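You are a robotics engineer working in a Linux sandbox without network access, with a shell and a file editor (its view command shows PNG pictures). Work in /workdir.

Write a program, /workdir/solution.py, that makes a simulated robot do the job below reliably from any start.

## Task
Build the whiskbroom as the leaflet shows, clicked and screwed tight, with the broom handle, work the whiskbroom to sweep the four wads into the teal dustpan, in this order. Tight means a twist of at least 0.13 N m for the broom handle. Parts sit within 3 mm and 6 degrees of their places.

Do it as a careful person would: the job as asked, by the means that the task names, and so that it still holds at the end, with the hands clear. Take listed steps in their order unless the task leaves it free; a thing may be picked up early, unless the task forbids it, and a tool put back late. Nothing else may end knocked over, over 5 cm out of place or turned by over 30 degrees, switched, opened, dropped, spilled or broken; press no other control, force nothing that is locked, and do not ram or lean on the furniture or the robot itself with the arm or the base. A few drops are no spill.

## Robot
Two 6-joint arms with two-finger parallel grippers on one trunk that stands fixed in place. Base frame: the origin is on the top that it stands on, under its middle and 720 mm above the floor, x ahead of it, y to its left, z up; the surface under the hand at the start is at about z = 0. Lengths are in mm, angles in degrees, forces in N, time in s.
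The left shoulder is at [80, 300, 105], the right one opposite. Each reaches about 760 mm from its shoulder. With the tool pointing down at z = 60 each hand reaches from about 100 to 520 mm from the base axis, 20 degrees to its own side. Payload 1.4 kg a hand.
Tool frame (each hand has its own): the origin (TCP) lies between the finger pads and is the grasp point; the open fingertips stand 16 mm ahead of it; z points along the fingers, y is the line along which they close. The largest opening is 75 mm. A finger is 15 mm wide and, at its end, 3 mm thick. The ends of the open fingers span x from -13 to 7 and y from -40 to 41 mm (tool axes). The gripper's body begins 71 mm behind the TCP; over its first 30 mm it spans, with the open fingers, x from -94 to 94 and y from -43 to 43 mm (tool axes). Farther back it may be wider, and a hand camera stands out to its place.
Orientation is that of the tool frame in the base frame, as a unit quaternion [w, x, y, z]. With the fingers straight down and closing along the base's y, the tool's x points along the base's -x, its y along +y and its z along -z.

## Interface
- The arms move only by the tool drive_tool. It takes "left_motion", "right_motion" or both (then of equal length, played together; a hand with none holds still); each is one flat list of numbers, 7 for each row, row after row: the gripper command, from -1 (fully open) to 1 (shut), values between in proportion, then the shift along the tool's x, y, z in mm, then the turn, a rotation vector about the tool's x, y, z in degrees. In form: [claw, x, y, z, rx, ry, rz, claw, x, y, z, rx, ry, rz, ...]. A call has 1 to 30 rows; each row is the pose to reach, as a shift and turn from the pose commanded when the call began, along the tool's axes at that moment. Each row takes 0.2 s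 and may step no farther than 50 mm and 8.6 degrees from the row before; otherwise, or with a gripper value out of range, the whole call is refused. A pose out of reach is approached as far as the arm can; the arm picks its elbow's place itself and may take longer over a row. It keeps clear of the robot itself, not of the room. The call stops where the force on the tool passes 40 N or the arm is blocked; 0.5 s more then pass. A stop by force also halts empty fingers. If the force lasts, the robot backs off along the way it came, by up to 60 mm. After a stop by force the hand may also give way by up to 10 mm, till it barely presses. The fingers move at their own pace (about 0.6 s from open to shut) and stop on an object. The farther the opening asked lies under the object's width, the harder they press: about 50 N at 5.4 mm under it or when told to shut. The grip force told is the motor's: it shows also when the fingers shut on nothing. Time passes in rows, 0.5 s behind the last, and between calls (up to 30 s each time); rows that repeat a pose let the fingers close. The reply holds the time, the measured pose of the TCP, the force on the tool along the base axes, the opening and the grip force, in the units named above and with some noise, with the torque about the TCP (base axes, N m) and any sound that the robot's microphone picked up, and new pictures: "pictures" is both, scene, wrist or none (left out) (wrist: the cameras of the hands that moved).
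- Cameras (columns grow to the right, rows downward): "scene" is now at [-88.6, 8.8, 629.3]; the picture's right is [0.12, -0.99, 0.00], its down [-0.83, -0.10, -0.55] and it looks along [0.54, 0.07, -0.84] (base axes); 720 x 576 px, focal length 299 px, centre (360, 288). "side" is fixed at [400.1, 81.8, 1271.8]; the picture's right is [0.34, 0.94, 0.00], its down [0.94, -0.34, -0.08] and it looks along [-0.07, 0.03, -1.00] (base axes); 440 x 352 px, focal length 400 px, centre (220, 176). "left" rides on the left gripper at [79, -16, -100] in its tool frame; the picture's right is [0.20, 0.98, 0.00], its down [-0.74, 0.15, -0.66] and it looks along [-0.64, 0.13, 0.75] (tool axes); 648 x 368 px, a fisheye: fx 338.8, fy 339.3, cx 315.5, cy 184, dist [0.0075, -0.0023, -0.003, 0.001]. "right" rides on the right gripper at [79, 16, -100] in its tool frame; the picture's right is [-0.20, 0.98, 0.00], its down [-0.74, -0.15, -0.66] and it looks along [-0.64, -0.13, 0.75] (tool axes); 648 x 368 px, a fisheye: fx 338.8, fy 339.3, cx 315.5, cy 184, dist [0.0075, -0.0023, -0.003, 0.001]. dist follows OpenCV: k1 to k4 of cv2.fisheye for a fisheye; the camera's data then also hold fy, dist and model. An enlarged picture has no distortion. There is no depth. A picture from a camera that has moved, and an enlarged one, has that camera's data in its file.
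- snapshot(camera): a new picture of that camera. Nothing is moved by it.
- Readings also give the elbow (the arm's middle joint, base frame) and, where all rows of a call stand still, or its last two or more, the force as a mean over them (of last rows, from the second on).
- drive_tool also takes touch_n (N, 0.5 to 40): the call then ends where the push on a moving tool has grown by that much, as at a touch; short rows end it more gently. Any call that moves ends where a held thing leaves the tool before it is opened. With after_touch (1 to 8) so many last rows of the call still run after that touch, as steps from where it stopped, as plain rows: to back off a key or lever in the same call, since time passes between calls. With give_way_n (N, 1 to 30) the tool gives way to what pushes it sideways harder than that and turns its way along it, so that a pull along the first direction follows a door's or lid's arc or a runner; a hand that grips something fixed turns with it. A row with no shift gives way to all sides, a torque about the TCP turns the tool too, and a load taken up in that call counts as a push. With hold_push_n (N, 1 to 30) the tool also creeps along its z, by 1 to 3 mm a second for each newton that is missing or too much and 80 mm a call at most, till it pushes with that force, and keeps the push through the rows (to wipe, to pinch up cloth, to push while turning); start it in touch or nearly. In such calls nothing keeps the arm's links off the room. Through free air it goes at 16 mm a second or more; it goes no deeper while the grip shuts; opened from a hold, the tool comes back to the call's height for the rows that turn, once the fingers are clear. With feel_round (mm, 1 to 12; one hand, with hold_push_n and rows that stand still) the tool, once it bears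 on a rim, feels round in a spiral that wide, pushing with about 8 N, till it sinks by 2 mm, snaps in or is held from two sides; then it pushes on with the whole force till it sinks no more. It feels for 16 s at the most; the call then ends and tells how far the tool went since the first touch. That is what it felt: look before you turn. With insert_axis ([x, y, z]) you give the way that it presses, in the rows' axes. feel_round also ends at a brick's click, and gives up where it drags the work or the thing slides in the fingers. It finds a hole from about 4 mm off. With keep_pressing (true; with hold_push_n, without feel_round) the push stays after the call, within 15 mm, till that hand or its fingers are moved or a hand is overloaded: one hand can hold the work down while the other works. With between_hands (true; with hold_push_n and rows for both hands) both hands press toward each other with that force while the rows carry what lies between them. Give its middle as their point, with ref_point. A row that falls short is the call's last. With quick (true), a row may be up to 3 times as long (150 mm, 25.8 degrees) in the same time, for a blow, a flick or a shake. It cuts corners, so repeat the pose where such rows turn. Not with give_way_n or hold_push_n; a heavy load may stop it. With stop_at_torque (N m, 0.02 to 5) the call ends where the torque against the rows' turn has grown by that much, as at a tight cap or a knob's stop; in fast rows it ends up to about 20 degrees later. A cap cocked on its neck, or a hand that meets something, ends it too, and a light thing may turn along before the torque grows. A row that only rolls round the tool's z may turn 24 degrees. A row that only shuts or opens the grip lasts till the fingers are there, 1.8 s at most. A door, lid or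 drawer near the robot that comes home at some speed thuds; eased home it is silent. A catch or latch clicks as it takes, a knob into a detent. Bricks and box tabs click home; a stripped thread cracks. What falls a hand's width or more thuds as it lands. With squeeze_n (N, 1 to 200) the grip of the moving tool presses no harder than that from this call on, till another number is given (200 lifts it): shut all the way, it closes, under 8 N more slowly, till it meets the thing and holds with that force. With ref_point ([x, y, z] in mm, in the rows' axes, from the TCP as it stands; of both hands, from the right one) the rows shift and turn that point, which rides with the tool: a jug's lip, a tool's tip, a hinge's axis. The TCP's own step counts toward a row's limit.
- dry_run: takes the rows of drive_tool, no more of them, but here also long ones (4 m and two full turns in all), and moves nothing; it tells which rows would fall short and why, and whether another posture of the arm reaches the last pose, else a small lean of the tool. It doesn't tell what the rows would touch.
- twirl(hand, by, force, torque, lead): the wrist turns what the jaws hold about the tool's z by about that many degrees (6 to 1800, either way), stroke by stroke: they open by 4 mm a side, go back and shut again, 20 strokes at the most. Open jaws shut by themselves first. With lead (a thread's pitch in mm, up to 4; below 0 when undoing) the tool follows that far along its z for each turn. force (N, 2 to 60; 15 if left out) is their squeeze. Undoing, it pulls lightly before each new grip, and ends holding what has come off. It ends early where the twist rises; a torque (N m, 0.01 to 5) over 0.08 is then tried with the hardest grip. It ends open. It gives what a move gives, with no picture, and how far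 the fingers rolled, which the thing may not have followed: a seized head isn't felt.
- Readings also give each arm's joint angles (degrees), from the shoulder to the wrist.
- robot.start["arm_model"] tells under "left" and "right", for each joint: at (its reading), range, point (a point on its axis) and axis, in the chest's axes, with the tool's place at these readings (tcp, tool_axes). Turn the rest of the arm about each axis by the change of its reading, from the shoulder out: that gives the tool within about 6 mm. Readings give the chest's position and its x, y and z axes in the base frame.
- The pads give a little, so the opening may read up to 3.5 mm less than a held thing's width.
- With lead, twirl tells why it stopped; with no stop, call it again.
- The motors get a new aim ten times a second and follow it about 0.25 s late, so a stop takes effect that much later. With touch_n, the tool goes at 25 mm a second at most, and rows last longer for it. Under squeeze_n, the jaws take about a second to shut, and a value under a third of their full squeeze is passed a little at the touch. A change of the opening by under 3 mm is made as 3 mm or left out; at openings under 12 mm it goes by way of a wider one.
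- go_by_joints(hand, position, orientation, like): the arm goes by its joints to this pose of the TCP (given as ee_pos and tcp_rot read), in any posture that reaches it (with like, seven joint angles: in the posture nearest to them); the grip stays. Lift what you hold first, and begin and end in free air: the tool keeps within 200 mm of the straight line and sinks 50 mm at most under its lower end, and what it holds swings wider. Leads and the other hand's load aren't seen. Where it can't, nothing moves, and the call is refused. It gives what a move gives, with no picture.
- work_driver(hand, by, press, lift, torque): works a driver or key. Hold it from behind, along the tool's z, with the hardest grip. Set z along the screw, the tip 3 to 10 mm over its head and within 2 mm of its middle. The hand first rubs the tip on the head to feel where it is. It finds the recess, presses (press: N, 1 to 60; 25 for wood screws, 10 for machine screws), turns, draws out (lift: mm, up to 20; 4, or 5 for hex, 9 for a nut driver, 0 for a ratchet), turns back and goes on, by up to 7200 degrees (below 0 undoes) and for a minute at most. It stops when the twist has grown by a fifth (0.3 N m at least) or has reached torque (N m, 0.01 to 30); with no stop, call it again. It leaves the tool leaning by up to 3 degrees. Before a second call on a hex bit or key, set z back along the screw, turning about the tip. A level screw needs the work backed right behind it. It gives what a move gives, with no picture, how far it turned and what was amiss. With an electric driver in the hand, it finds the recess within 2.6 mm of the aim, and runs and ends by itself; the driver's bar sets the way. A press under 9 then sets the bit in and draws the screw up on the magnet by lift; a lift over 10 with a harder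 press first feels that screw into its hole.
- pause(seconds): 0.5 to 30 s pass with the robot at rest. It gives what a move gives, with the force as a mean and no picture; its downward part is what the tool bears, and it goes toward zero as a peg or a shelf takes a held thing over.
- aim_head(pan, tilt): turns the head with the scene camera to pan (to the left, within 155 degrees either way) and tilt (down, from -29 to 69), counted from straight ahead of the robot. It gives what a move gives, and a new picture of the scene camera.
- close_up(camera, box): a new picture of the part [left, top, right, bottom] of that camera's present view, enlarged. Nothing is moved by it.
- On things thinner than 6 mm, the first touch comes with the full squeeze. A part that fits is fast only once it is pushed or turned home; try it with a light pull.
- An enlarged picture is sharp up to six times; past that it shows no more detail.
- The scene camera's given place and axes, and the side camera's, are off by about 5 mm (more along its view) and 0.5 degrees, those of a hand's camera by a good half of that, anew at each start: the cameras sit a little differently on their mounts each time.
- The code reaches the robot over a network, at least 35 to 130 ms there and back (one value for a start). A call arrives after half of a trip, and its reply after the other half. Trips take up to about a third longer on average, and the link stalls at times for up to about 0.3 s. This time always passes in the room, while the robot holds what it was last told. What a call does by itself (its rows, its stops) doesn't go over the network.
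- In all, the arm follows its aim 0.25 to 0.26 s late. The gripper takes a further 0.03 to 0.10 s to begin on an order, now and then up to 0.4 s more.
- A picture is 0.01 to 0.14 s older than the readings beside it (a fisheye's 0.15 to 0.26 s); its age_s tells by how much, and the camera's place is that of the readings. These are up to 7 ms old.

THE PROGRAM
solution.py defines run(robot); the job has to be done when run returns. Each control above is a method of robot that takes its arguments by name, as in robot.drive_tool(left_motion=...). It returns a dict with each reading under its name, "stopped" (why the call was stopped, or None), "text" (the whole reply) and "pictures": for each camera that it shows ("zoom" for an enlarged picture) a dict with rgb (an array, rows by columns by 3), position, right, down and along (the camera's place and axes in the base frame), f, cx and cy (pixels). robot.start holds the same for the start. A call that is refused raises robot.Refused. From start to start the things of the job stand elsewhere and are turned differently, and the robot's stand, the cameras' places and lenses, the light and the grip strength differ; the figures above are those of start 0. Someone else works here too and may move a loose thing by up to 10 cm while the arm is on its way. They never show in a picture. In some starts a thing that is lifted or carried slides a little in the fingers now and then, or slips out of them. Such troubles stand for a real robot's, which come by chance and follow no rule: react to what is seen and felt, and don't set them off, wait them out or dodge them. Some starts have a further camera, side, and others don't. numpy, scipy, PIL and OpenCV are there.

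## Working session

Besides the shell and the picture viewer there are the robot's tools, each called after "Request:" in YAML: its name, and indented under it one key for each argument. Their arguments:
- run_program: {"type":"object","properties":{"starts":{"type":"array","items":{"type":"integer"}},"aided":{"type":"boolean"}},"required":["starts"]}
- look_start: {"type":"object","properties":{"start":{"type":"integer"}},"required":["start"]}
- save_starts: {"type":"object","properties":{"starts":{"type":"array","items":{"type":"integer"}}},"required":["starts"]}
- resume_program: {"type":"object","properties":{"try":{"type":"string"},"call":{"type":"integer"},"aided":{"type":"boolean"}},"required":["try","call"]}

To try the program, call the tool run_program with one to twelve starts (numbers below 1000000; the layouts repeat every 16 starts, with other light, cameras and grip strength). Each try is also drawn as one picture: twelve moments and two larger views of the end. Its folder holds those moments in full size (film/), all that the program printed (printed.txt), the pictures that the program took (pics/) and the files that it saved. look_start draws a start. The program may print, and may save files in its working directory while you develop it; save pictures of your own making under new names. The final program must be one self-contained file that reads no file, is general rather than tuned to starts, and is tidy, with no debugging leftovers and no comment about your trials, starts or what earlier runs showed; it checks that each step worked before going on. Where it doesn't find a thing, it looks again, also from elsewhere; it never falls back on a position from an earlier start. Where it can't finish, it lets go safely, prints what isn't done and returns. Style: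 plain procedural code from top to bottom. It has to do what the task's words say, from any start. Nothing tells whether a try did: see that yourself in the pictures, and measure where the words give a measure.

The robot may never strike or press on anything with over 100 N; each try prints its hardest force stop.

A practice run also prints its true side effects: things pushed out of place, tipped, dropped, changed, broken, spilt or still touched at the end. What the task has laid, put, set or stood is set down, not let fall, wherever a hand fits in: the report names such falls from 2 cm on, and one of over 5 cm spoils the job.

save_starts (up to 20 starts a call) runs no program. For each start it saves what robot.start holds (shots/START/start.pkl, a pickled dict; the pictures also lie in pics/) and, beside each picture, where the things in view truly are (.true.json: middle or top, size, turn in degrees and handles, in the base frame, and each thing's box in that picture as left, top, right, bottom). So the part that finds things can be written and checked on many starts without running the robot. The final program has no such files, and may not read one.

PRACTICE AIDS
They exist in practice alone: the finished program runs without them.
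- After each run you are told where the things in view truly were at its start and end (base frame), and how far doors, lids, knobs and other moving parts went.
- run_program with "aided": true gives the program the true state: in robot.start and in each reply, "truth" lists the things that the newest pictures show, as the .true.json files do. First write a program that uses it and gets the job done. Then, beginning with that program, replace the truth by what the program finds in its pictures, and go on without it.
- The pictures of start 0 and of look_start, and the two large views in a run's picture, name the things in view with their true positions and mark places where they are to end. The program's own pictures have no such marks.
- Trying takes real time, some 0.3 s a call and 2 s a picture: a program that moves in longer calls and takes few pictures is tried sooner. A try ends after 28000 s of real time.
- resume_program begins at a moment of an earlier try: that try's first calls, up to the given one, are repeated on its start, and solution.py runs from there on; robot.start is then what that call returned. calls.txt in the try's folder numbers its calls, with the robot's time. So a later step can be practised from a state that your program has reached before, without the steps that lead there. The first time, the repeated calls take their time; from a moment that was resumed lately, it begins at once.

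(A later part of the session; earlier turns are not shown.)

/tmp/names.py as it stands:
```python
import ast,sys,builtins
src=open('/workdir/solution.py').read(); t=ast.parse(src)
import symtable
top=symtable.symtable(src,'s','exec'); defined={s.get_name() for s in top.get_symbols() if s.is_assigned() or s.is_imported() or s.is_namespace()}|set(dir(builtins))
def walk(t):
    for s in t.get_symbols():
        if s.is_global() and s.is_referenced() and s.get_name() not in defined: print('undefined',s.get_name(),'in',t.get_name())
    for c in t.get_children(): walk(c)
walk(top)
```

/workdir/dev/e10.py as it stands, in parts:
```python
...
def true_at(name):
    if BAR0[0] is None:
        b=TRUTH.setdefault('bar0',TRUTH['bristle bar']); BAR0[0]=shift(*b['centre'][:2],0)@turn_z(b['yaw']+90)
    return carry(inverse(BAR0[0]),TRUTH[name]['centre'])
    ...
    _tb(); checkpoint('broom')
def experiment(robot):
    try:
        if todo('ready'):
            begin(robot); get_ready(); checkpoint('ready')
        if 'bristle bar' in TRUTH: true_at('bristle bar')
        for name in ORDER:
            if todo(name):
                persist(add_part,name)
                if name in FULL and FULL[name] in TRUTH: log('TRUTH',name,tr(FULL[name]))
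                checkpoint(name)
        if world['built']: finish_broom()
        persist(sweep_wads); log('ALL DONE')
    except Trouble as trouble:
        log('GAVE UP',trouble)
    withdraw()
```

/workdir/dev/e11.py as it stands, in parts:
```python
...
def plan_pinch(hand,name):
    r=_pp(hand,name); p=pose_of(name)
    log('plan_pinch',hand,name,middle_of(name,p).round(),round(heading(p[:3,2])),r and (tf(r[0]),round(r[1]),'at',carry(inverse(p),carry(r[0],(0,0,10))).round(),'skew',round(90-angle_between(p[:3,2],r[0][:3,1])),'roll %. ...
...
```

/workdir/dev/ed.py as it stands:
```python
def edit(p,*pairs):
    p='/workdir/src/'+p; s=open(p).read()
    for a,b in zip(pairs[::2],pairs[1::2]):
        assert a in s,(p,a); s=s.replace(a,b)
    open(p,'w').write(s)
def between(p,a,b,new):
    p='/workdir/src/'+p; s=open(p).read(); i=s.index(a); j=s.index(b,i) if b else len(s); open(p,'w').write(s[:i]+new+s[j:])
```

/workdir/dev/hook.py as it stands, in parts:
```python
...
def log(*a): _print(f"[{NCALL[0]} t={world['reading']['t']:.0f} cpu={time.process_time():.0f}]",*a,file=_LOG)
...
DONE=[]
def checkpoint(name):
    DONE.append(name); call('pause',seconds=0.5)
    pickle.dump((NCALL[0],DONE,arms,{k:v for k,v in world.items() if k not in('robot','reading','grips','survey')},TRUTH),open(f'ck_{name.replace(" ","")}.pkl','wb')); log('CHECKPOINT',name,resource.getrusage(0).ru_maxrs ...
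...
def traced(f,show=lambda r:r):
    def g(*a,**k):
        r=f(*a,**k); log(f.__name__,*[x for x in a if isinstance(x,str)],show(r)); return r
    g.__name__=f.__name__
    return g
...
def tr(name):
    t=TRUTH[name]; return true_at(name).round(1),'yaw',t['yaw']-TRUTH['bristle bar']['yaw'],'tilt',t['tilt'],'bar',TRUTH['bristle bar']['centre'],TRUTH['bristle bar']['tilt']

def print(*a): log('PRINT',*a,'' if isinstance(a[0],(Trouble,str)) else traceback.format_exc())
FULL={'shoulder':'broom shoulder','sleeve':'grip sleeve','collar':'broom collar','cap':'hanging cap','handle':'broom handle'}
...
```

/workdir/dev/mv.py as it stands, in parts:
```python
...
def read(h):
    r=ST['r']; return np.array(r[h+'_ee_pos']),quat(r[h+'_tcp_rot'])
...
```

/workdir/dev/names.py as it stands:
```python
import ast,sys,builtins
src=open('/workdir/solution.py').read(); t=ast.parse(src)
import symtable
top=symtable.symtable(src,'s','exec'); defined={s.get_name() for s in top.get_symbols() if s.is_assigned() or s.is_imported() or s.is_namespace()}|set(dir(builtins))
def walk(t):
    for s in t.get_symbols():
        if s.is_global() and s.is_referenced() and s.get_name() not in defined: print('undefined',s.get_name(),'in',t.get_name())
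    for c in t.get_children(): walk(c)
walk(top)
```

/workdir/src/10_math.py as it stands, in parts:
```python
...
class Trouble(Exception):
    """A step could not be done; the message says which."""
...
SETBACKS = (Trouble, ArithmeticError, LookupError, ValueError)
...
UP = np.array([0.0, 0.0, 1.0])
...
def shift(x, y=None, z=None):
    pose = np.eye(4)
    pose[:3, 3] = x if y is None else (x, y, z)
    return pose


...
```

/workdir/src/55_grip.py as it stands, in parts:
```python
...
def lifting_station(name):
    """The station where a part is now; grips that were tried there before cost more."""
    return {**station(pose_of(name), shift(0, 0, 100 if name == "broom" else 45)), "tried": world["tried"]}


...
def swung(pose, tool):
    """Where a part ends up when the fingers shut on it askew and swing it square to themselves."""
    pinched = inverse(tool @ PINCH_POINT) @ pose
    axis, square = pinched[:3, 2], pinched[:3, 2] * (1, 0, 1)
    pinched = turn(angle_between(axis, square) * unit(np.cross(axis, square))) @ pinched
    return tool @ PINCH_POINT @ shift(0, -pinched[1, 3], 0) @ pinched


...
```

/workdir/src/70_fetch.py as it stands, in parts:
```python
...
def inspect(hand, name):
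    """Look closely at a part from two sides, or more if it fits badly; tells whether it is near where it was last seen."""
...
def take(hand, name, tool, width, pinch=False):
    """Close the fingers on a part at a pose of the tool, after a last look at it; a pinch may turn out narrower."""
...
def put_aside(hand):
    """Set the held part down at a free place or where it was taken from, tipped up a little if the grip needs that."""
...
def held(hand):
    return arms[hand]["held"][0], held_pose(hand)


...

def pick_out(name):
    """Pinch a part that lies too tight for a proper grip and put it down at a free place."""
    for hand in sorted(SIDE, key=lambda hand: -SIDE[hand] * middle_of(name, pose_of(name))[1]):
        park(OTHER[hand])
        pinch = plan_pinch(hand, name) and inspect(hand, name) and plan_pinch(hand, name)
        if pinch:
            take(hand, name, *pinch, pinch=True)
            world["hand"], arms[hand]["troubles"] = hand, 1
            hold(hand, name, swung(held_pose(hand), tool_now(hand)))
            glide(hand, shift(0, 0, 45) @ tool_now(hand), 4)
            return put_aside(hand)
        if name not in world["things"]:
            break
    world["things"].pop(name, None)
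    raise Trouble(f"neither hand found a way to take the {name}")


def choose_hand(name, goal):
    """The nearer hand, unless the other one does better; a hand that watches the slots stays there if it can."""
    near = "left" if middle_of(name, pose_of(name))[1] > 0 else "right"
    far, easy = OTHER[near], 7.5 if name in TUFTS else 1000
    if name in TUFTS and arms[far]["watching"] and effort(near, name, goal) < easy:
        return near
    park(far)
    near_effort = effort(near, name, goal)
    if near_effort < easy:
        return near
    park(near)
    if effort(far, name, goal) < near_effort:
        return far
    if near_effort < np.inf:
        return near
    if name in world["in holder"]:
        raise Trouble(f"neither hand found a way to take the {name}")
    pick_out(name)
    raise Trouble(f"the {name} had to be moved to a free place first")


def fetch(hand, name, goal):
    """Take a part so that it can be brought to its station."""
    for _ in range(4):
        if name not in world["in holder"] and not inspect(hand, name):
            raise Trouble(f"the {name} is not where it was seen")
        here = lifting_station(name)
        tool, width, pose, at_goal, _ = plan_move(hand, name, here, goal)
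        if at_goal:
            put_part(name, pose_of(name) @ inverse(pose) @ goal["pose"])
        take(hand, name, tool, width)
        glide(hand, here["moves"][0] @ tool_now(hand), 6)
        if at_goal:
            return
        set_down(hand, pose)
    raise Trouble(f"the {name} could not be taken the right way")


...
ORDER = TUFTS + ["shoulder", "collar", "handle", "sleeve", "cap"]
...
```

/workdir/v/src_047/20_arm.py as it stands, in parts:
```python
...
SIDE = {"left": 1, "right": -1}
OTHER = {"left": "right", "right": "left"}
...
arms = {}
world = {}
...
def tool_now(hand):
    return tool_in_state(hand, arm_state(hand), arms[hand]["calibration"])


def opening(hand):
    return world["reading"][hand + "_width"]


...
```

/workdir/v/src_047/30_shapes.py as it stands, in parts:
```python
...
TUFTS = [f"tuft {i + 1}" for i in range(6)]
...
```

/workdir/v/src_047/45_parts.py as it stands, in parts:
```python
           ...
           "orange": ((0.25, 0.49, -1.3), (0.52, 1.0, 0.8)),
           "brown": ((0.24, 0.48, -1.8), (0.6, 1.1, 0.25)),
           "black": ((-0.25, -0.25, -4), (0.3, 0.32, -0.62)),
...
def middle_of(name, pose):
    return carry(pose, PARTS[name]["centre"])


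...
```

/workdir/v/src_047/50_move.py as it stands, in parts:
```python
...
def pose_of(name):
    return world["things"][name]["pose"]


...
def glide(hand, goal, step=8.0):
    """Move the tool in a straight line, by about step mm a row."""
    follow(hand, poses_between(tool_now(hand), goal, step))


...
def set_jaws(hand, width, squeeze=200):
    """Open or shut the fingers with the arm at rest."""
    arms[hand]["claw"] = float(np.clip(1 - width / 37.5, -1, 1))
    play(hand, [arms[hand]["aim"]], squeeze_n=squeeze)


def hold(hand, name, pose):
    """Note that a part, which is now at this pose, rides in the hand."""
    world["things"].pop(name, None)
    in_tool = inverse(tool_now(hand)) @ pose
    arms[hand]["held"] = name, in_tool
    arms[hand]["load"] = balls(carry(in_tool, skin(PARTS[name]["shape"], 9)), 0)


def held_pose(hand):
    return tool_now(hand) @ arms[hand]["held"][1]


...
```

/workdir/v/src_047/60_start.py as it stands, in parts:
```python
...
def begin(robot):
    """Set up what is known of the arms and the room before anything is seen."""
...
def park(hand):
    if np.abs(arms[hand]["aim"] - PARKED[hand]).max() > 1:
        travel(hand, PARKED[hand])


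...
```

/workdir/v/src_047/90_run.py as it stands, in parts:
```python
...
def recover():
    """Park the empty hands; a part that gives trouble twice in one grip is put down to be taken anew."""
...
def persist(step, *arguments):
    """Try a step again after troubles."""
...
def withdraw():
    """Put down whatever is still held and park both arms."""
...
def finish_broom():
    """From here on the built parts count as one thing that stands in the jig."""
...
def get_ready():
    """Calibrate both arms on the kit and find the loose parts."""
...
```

```bash
cd /workdir && python - <<'E'
exec(open('dev/ed.py').read())
edit('45_parts.py','"brown": ((0.24, 0.48, -1.8), (0.6, 1.1, 0.25)),','"brown": ((0.15, 0.44, -1.8), (0.6, 1.1, 0.9)),')
between('70_fetch.py','def pick_out(','def choose_hand(','''def look_before_taking(hand, name):
    if name not in world["in holder"] and not inspect(hand, name):
        raise Trouble(f"the {name} is not where it was seen")


def pick_out(name):
    """Pinch a part that lies too tight for a proper grip and put it down at a free place."""
    for hand in sorted(SIDE, key=lambda hand: -SIDE[hand] * middle_of(name, pose_of(name))[1]):
        park(OTHER[hand])
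        if plan_pinch(hand, name) is None:
            continue
        look_before_taking(hand, name)
        pinch = plan_pinch(hand, name)
        if pinch is not None:
            take(hand, name, *pinch, pinch=True)
            world["hand"], arms[hand]["troubles"] = hand, 1
            hold(hand, name, swung(held_pose(hand), tool_now(hand)))
            glide(hand, shift(0, 0, 45) @ tool_now(hand), 4)
            return put_aside(hand)
    del world["things"][name]
    raise Trouble(f"neither hand found a way to take the {name}")


''')
edit('70_fetch.py','''        if name not in world["in holder"] and not inspect(hand, name):
            raise Trouble(f"the {name} is not where it was seen")
        here = lifting_station(name)''','''        look_before_taking(hand, name)
        here = lifting_station(name)''')
E
ls dev/e*.py; grep -l "drop\|slip" dev/e*.py; grep -H "left the tool" runs/*/log.txt | grep STOP | cut -c1-60 | sort | uniq | head -40; grep -l "left the tool" runs/*/printed.txt; grep -c . runs/049_start275/calls.txt; sed -n 1,265p src/80_sweep.py | sed -n 185,265p
```

```text
dev/e1.py
dev/e10.py
dev/e11.py
dev/e12.py
dev/e13.py
dev/e2.py
dev/e20.py
dev/e21.py
dev/e3.py
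dev/e4.py
dev/e5.py
dev/e6.py
dev/e7.py
dev/e8.py
dev/e9.py
dev/ed.py
dev/ends.py
dev/exp1.py
runs/027_start96/log.txt:[312 t=539 cpu=121] STOP stopped in
runs/037_start173/log.txt:[303 t=556 cpu=81] STOP stopped in
runs/040_start203/log.txt:[272 t=469 cpu=72] STOP stopped in
runs/044_start226/log.txt:[466 t=982 cpu=140] STOP stopped i
runs/045_start251/log.txt:[313 t=539 cpu=90] STOP stopped in
runs/049_start282/log.txt:[110 t=225 cpu=51] STOP stopped in
664
def stand_back():
    """Hold the broom beside the sweeping place, out of the right camera's sight."""
    clearance = clearance_test("left")
    for x, y in ((-170, 590), (-120, 640), (-60, 660)):
        for yaw in (50, 230, 25, 205, 75, 255):
            joints = joints_for("left", tool_for("left", shift(x, y, 70) @ turn_z(yaw)), 5)
            if joints is not None and clearance(joints) > world["margin"]:
                return travel("left", joints)
    raise Trouble("no place was found to hold the broom aside")


def move_dustpan():
    """Set the dustpan down beyond the wads that lie on the table, with its mouth toward them."""
    for name, riding in zip(WADS, on_dustpan(wad_places())):
        if riding:
            del world["things"][name]
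    wads = np.array([pose_of(name)[:3, 3] for name in WADS if name in world["things"]] or [SWEEPING_PLACE - (110, 0, 0)])
    others = all_solids(["dustpan", "table"])
    points = skin(PAN, 15)
    for toward in (0, 15, -15, 30, -30, 45, 60):
        along = carry(turn_z(-toward), wads)
        for gap, aside in ((55, 0), (55, 30), (55, -30), (55, 60), (90, 0), (90, 50), (90, 100)):
            pose = turn_z(toward) @ shift(along[:, 0].max() + gap + LIP, along[:, 1].mean() + aside, 0) @ turn_z(180)
            if gaps(others, carry(pose, points)).min() > 10 and effort("left", "dustpan", station(pose)) < np.inf:
                fetch("left", "dustpan", station(pose))
                return set_down("left", pose)
    raise Trouble("no place was found for the dustpan")


def take_broom():
    """Take the broom by its handle so that the hand can work it all over the sweeping place."""
    middle = shift(*SWEEPING_PLACE[:2], 70)
    ends = [middle @ shift(x, 0, 0) @ turn_z(yaw) @ inverse(middle) for x, yaw in ((-150, 15), (100, -15), (100, 40))]
    fetch("left", "broom", station(middle, *ends))


def faces_wads():
    """Whether the wads on the table lie before the dustpan's mouth."""
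    places = wad_places()
    return abs(np.angle((places[~on_dustpan(places)] - CREST).sum(), deg=True)) < 55


def sweep_with_broom():
    """Sweep stroke by stroke while the right camera watches, until no stroke is left that would help."""
    for _ in range(10):
        for batch in range(4):
            stroke = plan_stroke(inverse(arms["left"]["held"][1]), batch)
            if stroke is not None:
                break
            park("right")
        world["stuck"] = stroke is None
        if stroke is None:
            return
        sweep_once(stroke)
        stand_back()
        if not survey_wads("right") or not work_left(wad_places()).any():
            return


def sweep_wads():
    """Sweep until a look with the empty hand shows all wads in the dustpan."""
    for _ in range(6):
        park("right")
        if "held" in arms["left"]:
            put_aside("left")
        if "broom" not in world["things"]:
            search("broom")
            park("right")
        set_jaws("left", 75)
        if not survey_wads("left"):
            raise Trouble("the dustpan and the four wads were not all found")
        if not work_left(wad_places()).any():
            return
        if world.pop("stuck", False) or not faces_wads():
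            move_dustpan()
        else:
            take_broom()
            sweep_with_broom()
    raise Trouble("not all wads went into the dustpan")
```

```bash
cd /workdir && python - <<'E'
s=open('dev/e10.py').read()
s=s[:s.index('def experiment(robot):')]+'''
DROP=[]; RNG=[None]; INT=[0]
_play=play; _travel=travel; _call2=call
def call(control,**k):
    if NCALL[0]>1000: raise KeyboardInterrupt
    return _call2(control,**k)
def travel(hand,goal):
    INT[0]=1
    try: return _travel(hand,goal)
    finally: INT[0]=0
def play(hand,aims,**o):
    name=arms[hand].get('held',[None])[0]
    if INT[0] and name in DROP and len(aims)>6:
        INT[0]=0; DROP.remove(name); _play(hand,aims[:RNG[0].integers(1,len(aims))]); log('DROP',name,middle_of(*held(hand)).round())
        set_jaws(hand,opening(hand)+16); call('pause',seconds=1); set_jaws(hand,0); raise Trouble('dropped on purpose')
    return _play(hand,aims,**o)
pick_out=traced(pick_out)
def experiment(robot):
    r=RNG[0]=np.random.default_rng(int(abs(robot.start['left_ee_pos'][0]*1e4+robot.start['right_ee_pos'][2]*100)))
    DROP.extend([TUFTS[r.integers(6)],*r.choice(['shoulder','collar','handle','sleeve','cap'],2,replace=False,p=[.2,.15,.3,.15,.2]),'broom']); log('WILL DROP',DROP)
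    try:
        begin(robot); get_ready(); checkpoint('ready'); true_at('bristle bar')
        for name in ORDER:
            try: persist(add_part,name)
            except Trouble:
                log('GAVE UP',name)
                if name not in TUFTS: raise
                recover()
            if name in FULL and FULL[name] in TRUTH: log('TRUTH',name,tr(FULL[name]))
            checkpoint(name)
        finish_broom()
        persist(sweep_wads); log('ALL DONE')
        withdraw()
    except Trouble as trouble:
        log('GAVE UP',trouble); withdraw()
    except KeyboardInterrupt: log('OUT OF CALLS')
'''
s=s.replace("def experiment(robot):\n    r=RNG","""def persist(step,*a):
    for attempt in range(7):
        try:
            if attempt: recover()
            return step(*a)
        except SETBACKS as trouble: print(trouble)
    raise Trouble('giving up')
def experiment(robot):
    r=RNG""")
open('dev/e14.py','w').write(s)
E
./mk e14 && python dev/names.py
```

```text
(no output)
```

Request:
run_program:
  starts: [256,257,259,261,263,266,267,269]
  aided: true

```text
start 256: the program crashed; ended at 0 s after 0 calls; force stops 0; side effects: none; picture: runs/052_start256/film.png
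truly, at the start (base frame, mm): bristle bar middle [395.0, 41.0, 95.0], turned -92.0 degrees; broom collar middle [467.0, -158.0, 6.0], turned -95.0 degrees; grip sleeve middle [232.0, -142.0, 33.0], turned 127.0 degrees; bristle tuft middle [362.0, 317.0, 58.0], turned -92.0 degrees; bristle tuft middle [361.0, 257.0, 58.0], turned -92.0 degrees; bristle tuft middle [359.0, 197.0, 58.0], turned -92.0 degrees; bristle tuft middle [252.0, 320.0, 58.0], turned -92.0 degrees; bristle tuft middle [251.0, 260.0, 58.0], turned -92.0 degrees; bristle tuft middle [249.0, 200.0, 58.0], turned -92.0 degrees; broom shoulder middle [374.0, -171.0, 47.0], turned -92.0 degrees; broom handle middle [294.0, -146.0, 67.0], turned -92.0 degrees; hanging cap middle [268.0, -225.0, 22.0], turned 65.0 degrees; teal dustpan middle [491.0, 615.0, 32.0], turned -93.0 degrees; orange tissue wad middle [304.0, 438.0, 13.0], turned 167.0 degrees; small yellow t-shirt middle [606.0, 229.0, 32.0], its own corners (two of the hem, then the upper outer ends) [[527.0, 225.0, 1.0], [599.0, 233.0, 1.0], [655.0, 131.0, 1.0], [551.0, 306.0, 1.0]], the middle of its top edge [690.0, 206.0, 5.0], 21% lying open; whiskbroom leaflet middle [601.0, -145.0, 133.0], turned -88.0 degrees
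truly, at the end (base frame, mm): bristle bar middle [395.0, 41.0, 95.0], turned -92.0 degrees; broom collar middle [467.0, -158.0, 6.0], turned -95.0 degrees; grip sleeve middle [232.0, -142.0, 33.0], turned 127.0 degrees; bristle tuft middle [362.0, 317.0, 58.0], turned -92.0 degrees; bristle tuft middle [361.0, 257.0, 58.0], turned -92.0 degrees; bristle tuft middle [359.0, 197.0, 58.0], turned -92.0 degrees; bristle tuft middle [252.0, 320.0, 58.0], turned -92.0 degrees; bristle tuft middle [251.0, 260.0, 58.0], turned -92.0 degrees; bristle tuft middle [249.0, 200.0, 58.0], turned -92.0 degrees; broom shoulder middle [374.0, -171.0, 47.0], turned -92.0 degrees; broom handle middle [294.0, -146.0, 67.0], turned -92.0 degrees; hanging cap middle [268.0, -225.0, 22.0], turned 65.0 degrees; teal dustpan middle [491.0, 615.0, 32.0], turned -93.0 degrees; orange tissue wad middle [304.0, 438.0, 13.0], turned 167.0 degrees; small yellow t-shirt middle [606.0, 229.0, 32.0], its own corners (two of the hem, then the upper outer ends) [[527.0, 225.0, 1.0], [599.0, 233.0, 1.0], [655.0, 131.0, 1.0], [551.0, 306.0, 1.0]], the middle of its top edge [690.0, 206.0, 5.0], 21% lying open; whiskbroom leaflet middle [601.0, -145.0, 133.0], turned -88.0 degrees
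Traceback (most recent call last):
  File "solution.py", line 2723, in run
    try: experiment(robot)
         ~~~~~~~~~~^^^^^^^
  File "solution.py", line 2801, in experiment
    DROP.extend([TUFTS[r.integers(6)],*r.choice(['shoulder','collar','handle','sleeve','cap'],2,replace=False,p=[.2,.15,.3,.15,.2]),'broom']); log('WILL DROP',DROP)
                                                                                                                                               ~~~^^^^^^^^^^^^^^^^^^
  File "solution.py", line 2683, in log
    def log(*a): _print(f"[{NCALL[0]} t={world['reading']['t']:.0f} cpu={time.process_time():.0f}]",*a,file=_LOG)
                                         ~~~~~^^^^^^^^^^^
KeyError: 'reading'

During handling of the above exception, another exception occurred:

Traceback (most recent call last):
  File "solution.py", line 2724, in run
    except Exception: log(traceback.format_exc()); _print('ERROR')
                      ~~~^^^^^^^^^^^^^^^^^^^^^^^^
  File "solution.py", line 2683, in log
    def log(*a): _print(f"[{NCALL[0]} t={world['reading']['t']:.0f} cpu={time.process_time():.0f}]",*a,file=_LOG)
                                         ~~~~~^^^^^^^^^^^
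KeyError: 'reading'

start 257: the program crashed; ended at 0 s after 0 calls; force stops 0; side effects: none; picture: runs/052_start257/film.png
truly, at the start (base frame, mm): bristle bar middle [392.0, 36.0, 95.0], turned -89.0 degrees; broom collar middle [246.0, -154.0, 15.0], turned -104.0 degrees; grip sleeve middle [458.0, -228.0, 24.0], turned -178.0 degrees; bristle tuft middle [348.0, 311.0, 58.0], turned -89.0 degrees; bristle tuft middle [349.0, 251.0, 58.0], turned -89.0 degrees; bristle tuft middle [350.0, 191.0, 58.0], turned -89.0 degrees; bristle tuft middle [238.0, 309.0, 58.0], turned -89.0 degrees; bristle tuft middle [239.0, 249.0, 58.0], turned -89.0 degrees; bristle tuft middle [240.0, 189.0, 58.0], turned -89.0 degrees; broom shoulder middle [381.0, -177.0, 47.0], turned -89.0 degrees; broom handle middle [300.0, -155.0, 67.0], turned -89.0 degrees; hanging cap middle [253.0, -307.0, 13.0], turned -16.0 degrees; teal dustpan middle [514.0, 498.0, 32.0], turned -180.0 degrees; orange tissue wad middle [340.0, 446.0, 13.0], turned 157.0 degrees; red tissue wad middle [263.0, 437.0, 13.0], turned 15.0 degrees; small yellow t-shirt middle [606.0, 229.0, 32.0], its own corners (two of the hem, then the upper outer ends) [[527.0, 225.0, 1.0], [599.0, 233.0, 1.0], [655.0, 131.0, 1.0], [551.0, 306.0, 1.0]], the middle of its top edge [690.0, 206.0, 5.0], 21% lying open
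truly, at the end (base frame, mm): bristle bar middle [392.0, 36.0, 95.0], turned -89.0 degrees; broom collar middle [246.0, -154.0, 15.0], turned -104.0 degrees; grip sleeve middle [458.0, -228.0, 24.0], turned -178.0 degrees; bristle tuft middle [348.0, 311.0, 58.0], turned -89.0 degrees; bristle tuft middle [349.0, 251.0, 58.0], turned -89.0 degrees; bristle tuft middle [350.0, 191.0, 58.0], turned -89.0 degrees; bristle tuft middle [238.0, 309.0, 58.0], turned -89.0 degrees; bristle tuft middle [239.0, 249.0, 58.0], turned -89.0 degrees; bristle tuft middle [240.0, 189.0, 58.0], turned -89.0 degrees; broom shoulder middle [381.0, -177.0, 47.0], turned -89.0 degrees; broom handle middle [300.0, -155.0, 67.0], turned -89.0 degrees; hanging cap middle [253.0, -307.0, 13.0], turned -16.0 degrees; teal dustpan middle [514.0, 498.0, 32.0], turned -180.0 degrees; orange tissue wad middle [340.0, 446.0, 13.0], turned 157.0 degrees; red tissue wad middle [263.0, 437.0, 13.0], turned 15.0 degrees; small yellow t-shirt middle [606.0, 229.0, 32.0], its own corners (two of the hem, then the upper outer ends) [[527.0, 225.0, 1.0], [599.0, 233.0, 1.0], [655.0, 131.0, 1.0], [551.0, 306.0, 1.0]], the middle of its top edge [690.0, 206.0, 5.0], 21% lying open
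Traceback (most recent call last):
  File "solution.py", line 2723, in run
    try: experiment(robot)
         ~~~~~~~~~~^^^^^^^
  File "solution.py", line 2801, in experiment
    DROP.extend([TUFTS[r.integers(6)],*r.choice(['shoulder','collar','handle','sleeve','cap'],2,replace=False,p=[.2,.15,.3,.15,.2]),'broom']); log('WILL DROP',DROP)
                                                                                                                                               ~~~^^^^^^^^^^^^^^^^^^
  File "solution.py", line 2683, in log
    def log(*a): _print(f"[{NCALL[0]} t={world['reading']['t']:.0f} cpu={time.process_time():.0f}]",*a,file=_LOG)
                                         ~~~~~^^^^^^^^^^^
KeyError: 'reading'

During handling of the above exception, another exception occurred:

Traceback (most recent call last):
  File "solution.py", line 2724, in run
    except Exception: log(traceback.format_exc()); _print('ERROR')
                      ~~~^^^^^^^^^^^^^^^^^^^^^^^^
  File "solution.py", line 2683, in log
    def log(*a): _print(f"[{NCALL[0]} t={world['reading']['t']:.0f} cpu={time.process_time():.0f}]",*a,file=_LOG)
                                         ~~~~~^^^^^^^^^^^
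KeyError: 'reading'

start 259: the program crashed; ended at 0 s after 0 calls; force stops 0; side effects: none; picture: runs/052_start259/film.png
truly, at the start (base frame, mm): bristle bar middle [432.0, 39.0, 95.0], turned -91.0 degrees; broom collar middle [286.0, -171.0, 15.0], turned -57.0 degrees; grip sleeve middle [365.0, -240.0, 33.0], turned 150.0 degrees; bristle tuft middle [397.0, 314.0, 58.0], turned -91.0 degrees; bristle tuft middle [396.0, 254.0, 58.0], turned -91.0 degrees; bristle tuft middle [395.0, 194.0, 58.0], turned -91.0 degrees; bristle tuft middle [288.0, 317.0, 58.0], turned -91.0 degrees; bristle tuft middle [286.0, 257.0, 58.0], turned -91.0 degrees; bristle tuft middle [285.0, 197.0, 58.0], turned -91.0 degrees; broom shoulder middle [435.0, -205.0, 23.0], turned 94.0 degrees; broom handle middle [333.0, -149.0, 67.0], turned -91.0 degrees; hanging cap middle [276.0, -287.0, 9.0], turned -160.0 degrees; teal dustpan middle [557.0, 549.0, 32.0], turned 97.0 degrees; orange tissue wad middle [364.0, 452.0, 13.0], turned 167.0 degrees; red tissue wad middle [288.0, 438.0, 13.0], turned 27.0 degrees; green tissue wad middle [295.0, 512.0, 13.0], turned 8.0 degrees
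truly, at the end (base frame, mm): bristle bar middle [432.0, 39.0, 95.0], turned -91.0 degrees; broom collar middle [286.0, -171.0, 15.0], turned -57.0 degrees; grip sleeve middle [365.0, -240.0, 33.0], turned 150.0 degrees; bristle tuft middle [397.0, 314.0, 58.0], turned -91.0 degrees; bristle tuft middle [396.0, 254.0, 58.0], turned -91.0 degrees; bristle tuft middle [395.0, 194.0, 58.0], turned -91.0 degrees; bristle tuft middle [288.0, 317.0, 58.0], turned -91.0 degrees; bristle tuft middle [286.0, 257.0, 58.0], turned -91.0 degrees; bristle tuft middle [285.0, 197.0, 58.0], turned -91.0 degrees; broom shoulder middle [435.0, -205.0, 23.0], turned 94.0 degrees; broom handle middle [333.0, -149.0, 67.0], turned -91.0 degrees; hanging cap middle [276.0, -287.0, 9.0], turned -160.0 degrees; teal dustpan middle [557.0, 549.0, 32.0], turned 97.0 degrees; orange tissue wad middle [364.0, 452.0, 13.0], turned 167.0 degrees; red tissue wad middle [288.0, 438.0, 13.0], turned 27.0 degrees; green tissue wad middle [295.0, 512.0, 13.0], turned 8.0 degrees
Traceback (most recent call last):
  File "solution.py", line 2723, in run
    try: experiment(robot)
         ~~~~~~~~~~^^^^^^^
  File "solution.py", line 2801, in experiment
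    DROP.extend([TUFTS[r.integers(6)],*r.choice(['shoulder','collar','handle','sleeve','cap'],2,replace=False,p=[.2,.15,.3,.15,.2]),'broom']); log('WILL DROP',DROP)
                                                                                                                                               ~~~^^^^^^^^^^^^^^^^^^
  File "solution.py", line 2683, in log
    def log(*a): _print(f"[{NCALL[0]} t={world['reading']['t']:.0f} cpu={time.process_time():.0f}]",*a,file=_LOG)
                                         ~~~~~^^^^^^^^^^^
KeyError: 'reading'

During handling of the above exception, another exception occurred:

Traceback (most recent call last):
  File "solution.py", line 2724, in run
    except Exception: log(traceback.format_exc()); _print('ERROR')
                      ~~~^^^^^^^^^^^^^^^^^^^^^^^^
  File "solution.py", line 2683, in log
    def log(*a): _print(f"[{NCALL[0]} t={world['reading']['t']:.0f} cpu={time.process_time():.0f}]",*a,file=_LOG)
                                         ~~~~~^^^^^^^^^^^
KeyError: 'reading'

start 261: the program crashed; ended at 0 s after 0 calls; force stops 0; side effects: none; picture: runs/052_start261/film.png
truly, at the start (base frame, mm): bristle bar middle [415.0, 40.0, 95.0], turned -90.0 degrees; broom collar middle [279.0, -319.0, 6.0], turned -38.0 degrees; grip sleeve middle [293.0, -205.0, 33.0], turned -38.0 degrees; bristle tuft middle [375.0, 315.0, 58.0], turned -90.0 degrees; bristle tuft middle [375.0, 255.0, 58.0], turned -90.0 degrees; bristle tuft middle [375.0, 195.0, 58.0], turned -90.0 degrees; bristle tuft middle [265.0, 315.0, 58.0], turned -90.0 degrees; bristle tuft middle [265.0, 255.0, 58.0], turned -90.0 degrees; bristle tuft middle [265.0, 195.0, 58.0], turned -90.0 degrees; broom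 shoulder middle [392.0, -272.0, 22.0], turned -101.0 degrees; broom handle middle [320.0, -150.0, 67.0], turned -90.0 degrees; hanging cap middle [231.0, -193.0, 22.0], turned -112.0 degrees; teal dustpan middle [518.0, 480.0, 32.0], turned 173.0 degrees; orange tissue wad middle [313.0, 439.0, 13.0], turned 169.0 degrees; whiskbroom leaflet middle [572.0, -154.0, 133.0], turned -88.0 degrees; red tissue wad middle [243.0, 432.0, 13.0], turned 4.0 degrees
truly, at the end (base frame, mm): bristle bar middle [415.0, 40.0, 95.0], turned -90.0 degrees; broom collar middle [279.0, -319.0, 6.0], turned -38.0 degrees; grip sleeve middle [293.0, -205.0, 33.0], turned -38.0 degrees; bristle tuft middle [375.0, 315.0, 58.0], turned -90.0 degrees; bristle tuft middle [375.0, 255.0, 58.0], turned -90.0 degrees; bristle tuft middle [375.0, 195.0, 58.0], turned -90.0 degrees; bristle tuft middle [265.0, 315.0, 58.0], turned -90.0 degrees; bristle tuft middle [265.0, 255.0, 58.0], turned -90.0 degrees; bristle tuft middle [265.0, 195.0, 58.0], turned -90.0 degrees; broom shoulder middle [392.0, -272.0, 22.0], turned -101.0 degrees; broom handle middle [320.0, -150.0, 67.0], turned -90.0 degrees; hanging cap middle [231.0, -193.0, 22.0], turned -112.0 degrees; teal dustpan middle [518.0, 480.0, 32.0], turned 173.0 degrees; orange tissue wad middle [313.0, 439.0, 13.0], turned 169.0 degrees; whiskbroom leaflet middle [572.0, -154.0, 133.0], turned -88.0 degrees; red tissue wad middle [243.0, 432.0, 13.0], turned 4.0 degrees
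Traceback (most recent call last):
  File "solution.py", line 2723, in run
    try: experiment(robot)
         ~~~~~~~~~~^^^^^^^
  File "solution.py", line 2801, in experiment
    DROP.extend([TUFTS[r.integers(6)],*r.choice(['shoulder','collar','handle','sleeve','cap'],2,replace=False,p=[.2,.15,.3,.15,.2]),'broom']); log('WILL DROP',DROP)
                                                                                                                                               ~~~^^^^^^^^^^^^^^^^^^
  File "solution.py", line 2683, in log
    def log(*a): _print(f"[{NCALL[0]} t={world['reading']['t']:.0f} cpu={time.process_time():.0f}]",*a,file=_LOG)
                                         ~~~~~^^^^^^^^^^^
KeyError: 'reading'

During handling of the above exception, another exception occurred:

Traceback (most recent call last):
  File "solution.py", line 2724, in run
    except Exception: log(traceback.format_exc()); _print('ERROR')
                      ~~~^^^^^^^^^^^^^^^^^^^^^^^^
  File "solution.py", line 2683, in log
    def log(*a): _print(f"[{NCALL[0]} t={world['reading']['t']:.0f} cpu={time.process_time():.0f}]",*a,file=_LOG)
                                         ~~~~~^^^^^^^^^^^
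KeyError: 'reading'

start 263: the program crashed; ended at 0 s after 0 calls; force stops 0; side effects: none; picture: runs/052_start263/film.png
truly, at the start (base frame, mm): bristle bar middle [415.0, 40.0, 95.0], turned -90.0 degrees; broom collar middle [420.0, -303.0, 6.0], turned -69.0 degrees; grip sleeve middle [226.0, -138.0, 33.0], turned -157.0 degrees; bristle tuft middle [375.0, 315.0, 58.0], turned -90.0 degrees; bristle tuft middle [375.0, 255.0, 58.0], turned -90.0 degrees; bristle tuft middle [375.0, 195.0, 58.0], turned -90.0 degrees; bristle tuft middle [265.0, 315.0, 58.0], turned -90.0 degrees; bristle tuft middle [265.0, 255.0, 58.0], turned -90.0 degrees; bristle tuft middle [265.0, 195.0, 58.0], turned -90.0 degrees; broom shoulder middle [400.0, -173.0, 47.0], turned -90.0 degrees; broom handle middle [320.0, -150.0, 67.0], turned -90.0 degrees; hanging cap middle [304.0, -274.0, 17.0], turned -15.0 degrees; teal dustpan middle [518.0, 494.0, 32.0], turned 165.0 degrees; orange tissue wad middle [326.0, 440.0, 13.0], turned 163.0 degrees; small yellow t-shirt middle [606.0, 229.0, 32.0], its own corners (two of the hem, then the upper outer ends) [[527.0, 225.0, 1.0], [599.0, 233.0, 1.0], [655.0, 131.0, 1.0], [551.0, 306.0, 1.0]], the middle of its top edge [690.0, 206.0, 5.0], 21% lying open; red tissue wad middle [251.0, 443.0, 13.0], turned 13.0 degrees
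truly, at the end (base frame, mm): bristle bar middle [415.0, 40.0, 95.0], turned -90.0 degrees; broom collar middle [420.0, -303.0, 6.0], turned -69.0 degrees; grip sleeve middle [226.0, -138.0, 33.0], turned -157.0 degrees; bristle tuft middle [375.0, 315.0, 58.0], turned -90.0 degrees; bristle tuft middle [375.0, 255.0, 58.0], turned -90.0 degrees; bristle tuft middle [375.0, 195.0, 58.0], turned -90.0 degrees; bristle tuft middle [265.0, 315.0, 58.0], turned -90.0 degrees; bristle tuft middle [265.0, 255.0, 58.0], turned -90.0 degrees; bristle tuft middle [265.0, 195.0, 58.0], turned -90.0 degrees; broom shoulder middle [400.0, -173.0, 47.0], turned -90.0 degrees; broom handle middle [320.0, -150.0, 67.0], turned -90.0 degrees; hanging cap middle [304.0, -274.0, 17.0], turned -15.0 degrees; teal dustpan middle [518.0, 494.0, 32.0], turned 165.0 degrees; orange tissue wad middle [326.0, 440.0, 13.0], turned 163.0 degrees; small yellow t-shirt middle [606.0, 229.0, 32.0], its own corners (two of the hem, then the upper outer ends) [[527.0, 225.0, 1.0], [599.0, 233.0, 1.0], [655.0, 131.0, 1.0], [551.0, 306.0, 1.0]], the middle of its top edge [690.0, 206.0, 5.0], 21% lying open; red tissue wad middle [251.0, 443.0, 13.0], turned 13.0 degrees
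Traceback (most recent call last):
  File "solution.py", line 2723, in run
    try: experiment(robot)
         ~~~~~~~~~~^^^^^^^
  File "solution.py", line 2801, in experiment
    DROP.extend([TUFTS[r.integers(6)],*r.choice(['shoulder','collar','handle','sleeve','cap'],2,replace=False,p=[.2,.15,.3,.15,.2]),'broom']); log('WILL DROP',DROP)
                                                                                                                                               ~~~^^^^^^^^^^^^^^^^^^
  File "solution.py", line 2683, in log
    def log(*a): _print(f"[{NCALL[0]} t={world['reading']['t']:.0f} cpu={time.process_time():.0f}]",*a,file=_LOG)
                                         ~~~~~^^^^^^^^^^^
KeyError: 'reading'

During handling of the above exception, another exception occurred:

Traceback (most recent call last):
  File "solution.py", line 2724, in run
    except Exception: log(traceback.format_exc()); _print('ERROR')
                      ~~~^^^^^^^^^^^^^^^^^^^^^^^^
  File "solution.py", line 2683, in log
    def log(*a): _print(f"[{NCALL[0]} t={world['reading']['t']:.0f} cpu={time.process_time():.0f}]",*a,file=_LOG)
                                         ~~~~~^^^^^^^^^^^
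KeyError: 'reading'

start 266: the program crashed; ended at 0 s after 0 calls; force stops 0; side effects: none; picture: runs/052_start266/film.png
truly, at the start (base frame, mm): bristle bar middle [408.0, 56.0, 95.0], turned -89.0 degrees; broom collar middle [390.0, -324.0, 6.0], turned -37.0 degrees; grip sleeve middle [465.0, -206.0, 12.0], turned 91.0 degrees; bristle tuft middle [365.0, 331.0, 58.0], turned -89.0 degrees; bristle tuft middle [366.0, 271.0, 58.0], turned -89.0 degrees; bristle tuft middle [366.0, 211.0, 58.0], turned -89.0 degrees; bristle tuft middle [255.0, 330.0, 58.0], turned -89.0 degrees; bristle tuft middle [256.0, 270.0, 58.0], turned -89.0 degrees; bristle tuft middle [256.0, 210.0, 58.0], turned -89.0 degrees; broom shoulder middle [251.0, -133.0, 23.0], turned -96.0 degrees; broom handle middle [315.0, -135.0, 67.0], turned -89.0 degrees; hanging cap middle [338.0, -350.0, 13.0], turned -75.0 degrees; teal dustpan middle [518.0, 510.0, 32.0], turned 166.0 degrees; orange tissue wad middle [327.0, 423.0, 13.0], turned 163.0 degrees; small yellow t-shirt middle [606.0, 229.0, 32.0], its own corners (two of the hem, then the upper outer ends) [[527.0, 225.0, 1.0], [599.0, 233.0, 1.0], [655.0, 131.0, 1.0], [551.0, 306.0, 1.0]], the middle of its top edge [690.0, 206.0, 5.0], 21% lying open; red tissue wad middle [235.0, 442.0, 13.0], turned -29.0 degrees
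truly, at the end (base frame, mm): bristle bar middle [408.0, 56.0, 95.0], turned -89.0 degrees; broom collar middle [390.0, -324.0, 6.0], turned -37.0 degrees; grip sleeve middle [465.0, -206.0, 12.0], turned 91.0 degrees; bristle tuft middle [365.0, 331.0, 58.0], turned -89.0 degrees; bristle tuft middle [366.0, 271.0, 58.0], turned -89.0 degrees; bristle tuft middle [366.0, 211.0, 58.0], turned -89.0 degrees; bristle tuft middle [255.0, 330.0, 58.0], turned -89.0 degrees; bristle tuft middle [256.0, 270.0, 58.0], turned -89.0 degrees; bristle tuft middle [256.0, 210.0, 58.0], turned -89.0 degrees; broom shoulder middle [251.0, -133.0, 23.0], turned -96.0 degrees; broom handle middle [315.0, -135.0, 67.0], turned -89.0 degrees; hanging cap middle [338.0, -350.0, 13.0], turned -75.0 degrees; teal dustpan middle [518.0, 510.0, 32.0], turned 166.0 degrees; orange tissue wad middle [327.0, 423.0, 13.0], turned 163.0 degrees; small yellow t-shirt middle [606.0, 229.0, 32.0], its own corners (two of the hem, then the upper outer ends) [[527.0, 225.0, 1.0], [599.0, 233.0, 1.0], [655.0, 131.0, 1.0], [551.0, 306.0, 1.0]], the middle of its top edge [690.0, 206.0, 5.0], 21% lying open; red tissue wad middle [235.0, 442.0, 13.0], turned -29.0 degrees
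Traceback (most recent call last):
  File "solution.py", line 2723, in run
    try: experiment(robot)
         ~~~~~~~~~~^^^^^^^
  File "solution.py", line 2801, in experiment
    DROP.extend([TUFTS[r.integers(6)],*r.choice(['shoulder','collar','handle','sleeve','cap'],2,replace=False,p=[.2,.15,.3,.15,.2]),'broom']); log('WILL DROP',DROP)
                                                                                                                                               ~~~^^^^^^^^^^^^^^^^^^
  File "solution.py", line 2683, in log
    def log(*a): _print(f"[{NCALL[0]} t={world['reading']['t']:.0f} cpu={time.process_time():.0f}]",*a,file=_LOG)
                                         ~~~~~^^^^^^^^^^^
KeyError: 'reading'

During handling of the above exception, another exception occurred:

Traceback (most recent call last):
  File "solution.py", line 2724, in run
    except Exception: log(traceback.format_exc()); _print('ERROR')
                      ~~~^^^^^^^^^^^^^^^^^^^^^^^^
  File "solution.py", line 2683, in log
    def log(*a): _print(f"[{NCALL[0]} t={world['reading']['t']:.0f} cpu={time.process_time():.0f}]",*a,file=_LOG)
                                         ~~~~~^^^^^^^^^^^
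KeyError: 'reading'

start 267: the program crashed; ended at 0 s after 0 calls; force stops 0; side effects: none; picture: runs/052_start267/film.png
truly, at the start (base frame, mm): bristle bar middle [448.0, -8.0, 95.0], turned -93.0 degrees; broom collar middle [275.0, -251.0, 15.0], turned 21.0 degrees; grip sleeve middle [422.0, -350.0, 24.0], turned -143.0 degrees; bristle tuft middle [421.0, 269.0, 58.0], turned -93.0 degrees; bristle tuft middle [419.0, 209.0, 58.0], turned -93.0 degrees; bristle tuft middle [416.0, 149.0, 58.0], turned -93.0 degrees; bristle tuft middle [312.0, 274.0, 58.0], turned -93.0 degrees; bristle tuft middle [309.0, 214.0, 58.0], turned -93.0 degrees; bristle tuft middle [306.0, 155.0, 58.0], turned -93.0 degrees; broom shoulder middle [437.0, -206.0, 23.0], turned -121.0 degrees; broom handle middle [344.0, -193.0, 67.0], turned -93.0 degrees; hanging cap middle [332.0, -313.0, 18.0], turned 48.0 degrees; teal dustpan middle [577.0, 426.0, 32.0], turned -177.0 degrees; orange tissue wad middle [377.0, 406.0, 13.0], turned 156.0 degrees; red tissue wad middle [290.0, 414.0, 13.0], turned 9.0 degrees; purple tissue wad middle [374.0, 475.0, 14.0], turned -18.0 degrees
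truly, at the end (base frame, mm): bristle bar middle [448.0, -8.0, 95.0], turned -93.0 degrees; broom collar middle [275.0, -251.0, 15.0], turned 21.0 degrees; grip sleeve middle [422.0, -350.0, 24.0], turned -143.0 degrees; bristle tuft middle [421.0, 269.0, 58.0], turned -93.0 degrees; bristle tuft middle [419.0, 209.0, 58.0], turned -93.0 degrees; bristle tuft middle [416.0, 149.0, 58.0], turned -93.0 degrees; bristle tuft middle [312.0, 274.0, 58.0], turned -93.0 degrees; bristle tuft middle [309.0, 214.0, 58.0], turned -93.0 degrees; bristle tuft middle [306.0, 155.0, 58.0], turned -93.0 degrees; broom shoulder middle [437.0, -206.0, 23.0], turned -121.0 degrees; broom handle middle [344.0, -193.0, 67.0], turned -93.0 degrees; hanging cap middle [332.0, -313.0, 18.0], turned 48.0 degrees; teal dustpan middle [577.0, 426.0, 32.0], turned -177.0 degrees; orange tissue wad middle [377.0, 406.0, 13.0], turned 156.0 degrees; red tissue wad middle [290.0, 414.0, 13.0], turned 9.0 degrees; purple tissue wad middle [374.0, 475.0, 14.0], turned -18.0 degrees
Traceback (most recent call last):
  File "solution.py", line 2723, in run
    try: experiment(robot)
         ~~~~~~~~~~^^^^^^^
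  File "solution.py", line 2801, in experiment
    DROP.extend([TUFTS[r.integers(6)],*r.choice(['shoulder','collar','handle','sleeve','cap'],2,replace=False,p=[.2,.15,.3,.15,.2]),'broom']); log('WILL DROP',DROP)
                                                                                                                                               ~~~^^^^^^^^^^^^^^^^^^
  File "solution.py", line 2683, in log
    def log(*a): _print(f"[{NCALL[0]} t={world['reading']['t']:.0f} cpu={time.process_time():.0f}]",*a,file=_LOG)
                                         ~~~~~^^^^^^^^^^^
KeyError: 'reading'

During handling of the above exception, another exception occurred:

Traceback (most recent call last):
  File "solution.py", line 2724, in run
    except Exception: log(traceback.format_exc()); _print('ERROR')
                      ~~~^^^^^^^^^^^^^^^^^^^^^^^^
  File "solution.py", line 2683, in log
    def log(*a): _print(f"[{NCALL[0]} t={world['reading']['t']:.0f} cpu={time.process_time():.0f}]",*a,file=_LOG)
                                         ~~~~~^^^^^^^^^^^
KeyError: 'reading'

start 269: the program crashed; ended at 0 s after 0 calls; force stops 0; side effects: none; picture: runs/052_start269/film.png
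truly, at the start (base frame, mm): bristle bar middle [465.0, -10.0, 95.0], turned -90.0 degrees; broom collar middle [346.0, -377.0, 6.0], turned 123.0 degrees; grip sleeve middle [429.0, -397.0, 24.0], turned -169.0 degrees; bristle tuft middle [425.0, 264.0, 58.0], turned -92.0 degrees; bristle tuft middle [425.0, 205.0, 58.0], turned -90.0 degrees; bristle tuft middle [425.0, 145.0, 58.0], turned -90.0 degrees; bristle tuft middle [315.0, 265.0, 58.0], turned -90.0 degrees; bristle tuft middle [315.0, 205.0, 58.0], turned -90.0 degrees; bristle tuft middle [315.0, 145.0, 58.0], turned -90.0 degrees; broom shoulder middle [441.0, -255.0, 23.0], turned -84.0 degrees; broom handle middle [370.0, -200.0, 67.0], turned -90.0 degrees; hanging cap middle [284.0, -343.0, 13.0], turned 120.0 degrees; teal dustpan middle [527.0, 507.0, 32.0], turned -85.0 degrees; orange tissue wad middle [376.0, 391.0, 13.0], turned 151.0 degrees; red tissue wad middle [296.0, 389.0, 13.0], turned 11.0 degrees; purple tissue wad middle [363.0, 477.0, 14.0], turned -3.0 degrees
truly, at the end (base frame, mm): bristle bar middle [465.0, -10.0, 95.0], turned -90.0 degrees; broom collar middle [346.0, -377.0, 6.0], turned 123.0 degrees; grip sleeve middle [429.0, -397.0, 24.0], turned -169.0 degrees; bristle tuft middle [425.0, 264.0, 58.0], turned -92.0 degrees; bristle tuft middle [425.0, 205.0, 58.0], turned -90.0 degrees; bristle tuft middle [425.0, 145.0, 58.0], turned -90.0 degrees; bristle tuft middle [315.0, 265.0, 58.0], turned -90.0 degrees; bristle tuft middle [315.0, 205.0, 58.0], turned -90.0 degrees; bristle tuft middle [315.0, 145.0, 58.0], turned -90.0 degrees; broom shoulder middle [441.0, -255.0, 23.0], turned -84.0 degrees; broom handle middle [370.0, -200.0, 67.0], turned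 -90.0 degrees; hanging cap middle [284.0, -343.0, 13.0], turned 120.0 degrees; teal dustpan middle [527.0, 507.0, 32.0], turned -85.0 degrees; orange tissue wad middle [376.0, 391.0, 13.0], turned 151.0 degrees; red tissue wad middle [296.0, 389.0, 13.0], turned 11.0 degrees; purple tissue wad middle [363.0, 477.0, 14.0], turned -3.0 degrees
Traceback (most recent call last):
  File "solution.py", line 2723, in run
    try: experiment(robot)
         ~~~~~~~~~~^^^^^^^
  File "solution.py", line 2801, in experiment
    DROP.extend([TUFTS[r.integers(6)],*r.choice(['shoulder','collar','handle','sleeve','cap'],2,replace=False,p=[.2,.15,.3,.15,.2]),'broom']); log('WILL DROP',DROP)
                                                                                                                                               ~~~^^^^^^^^^^^^^^^^^^
  File "solution.py", line 2683, in log
    def log(*a): _print(f"[{NCALL[0]} t={world['reading']['t']:.0f} cpu={time.process_time():.0f}]",*a,file=_LOG)
                                         ~~~~~^^^^^^^^^^^
KeyError: 'reading'

During handling of the above exception, another exception occurred:

Traceback (most recent call last):
  File "solution.py", line 2724, in run
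    except Exception: log(traceback.format_exc()); _print('ERROR')
                      ~~~^^^^^^^^^^^^^^^^^^^^^^^^
  File "solution.py", line 2683, in log
    def log(*a): _print(f"[{NCALL[0]} t={world['reading']['t']:.0f} cpu={time.process_time():.0f}]",*a,file=_LOG)
                                         ~~~~~^^^^^^^^^^^
KeyError: 'reading'
```

```bash
cd /workdir && python - <<'E'
s=open('dev/e14.py').read()
s=s.replace("; log('WILL DROP',DROP)","").replace("begin(robot); get_ready()","begin(robot); log('WILL DROP',[str(d) for d in DROP]); get_ready()")
open('dev/e14.py','w').write(s)
E
./mk e14; tail -45 solution.py | head -42
```

```text
DROP=[]; RNG=[None]; INT=[0]
_play=play; _travel=travel; _call2=call
def call(control,**k):
    if NCALL[0]>1000: raise KeyboardInterrupt
    return _call2(control,**k)
def travel(hand,goal):
    INT[0]=1
    try: return _travel(hand,goal)
    finally: INT[0]=0
def play(hand,aims,**o):
    name=arms[hand].get('held',[None])[0]
    if INT[0] and name in DROP and len(aims)>6:
        INT[0]=0; DROP.remove(name); _play(hand,aims[:RNG[0].integers(1,len(aims))]); log('DROP',name,middle_of(*held(hand)).round())
        set_jaws(hand,opening(hand)+16); call('pause',seconds=1); set_jaws(hand,0); raise Trouble('dropped on purpose')
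    return _play(hand,aims,**o)
pick_out=traced(pick_out)
def persist(step,*a):
    for attempt in range(7):
        try:
            if attempt: recover()
            return step(*a)
        except SETBACKS as trouble: print(trouble)
    raise Trouble('giving up')
def experiment(robot):
    r=RNG[0]=np.random.default_rng(int(abs(robot.start['left_ee_pos'][0]*1e4+robot.start['right_ee_pos'][2]*100)))
    DROP.extend([TUFTS[r.integers(6)],*r.choice(['shoulder','collar','handle','sleeve','cap'],2,replace=False,p=[.2,.15,.3,.15,.2]),'broom'])
    try:
        begin(robot); log('WILL DROP',[str(d) for d in DROP]); get_ready(); checkpoint('ready'); true_at('bristle bar')
        for name in ORDER:
            try: persist(add_part,name)
            except Trouble:
                log('GAVE UP',name)
                if name not in TUFTS: raise
                recover()
            if name in FULL and FULL[name] in TRUTH: log('TRUTH',name,tr(FULL[name]))
            checkpoint(name)
        finish_broom()
        persist(sweep_wads); log('ALL DONE')
        withdraw()
    except Trouble as trouble:
        log('GAVE UP',trouble); withdraw()
```

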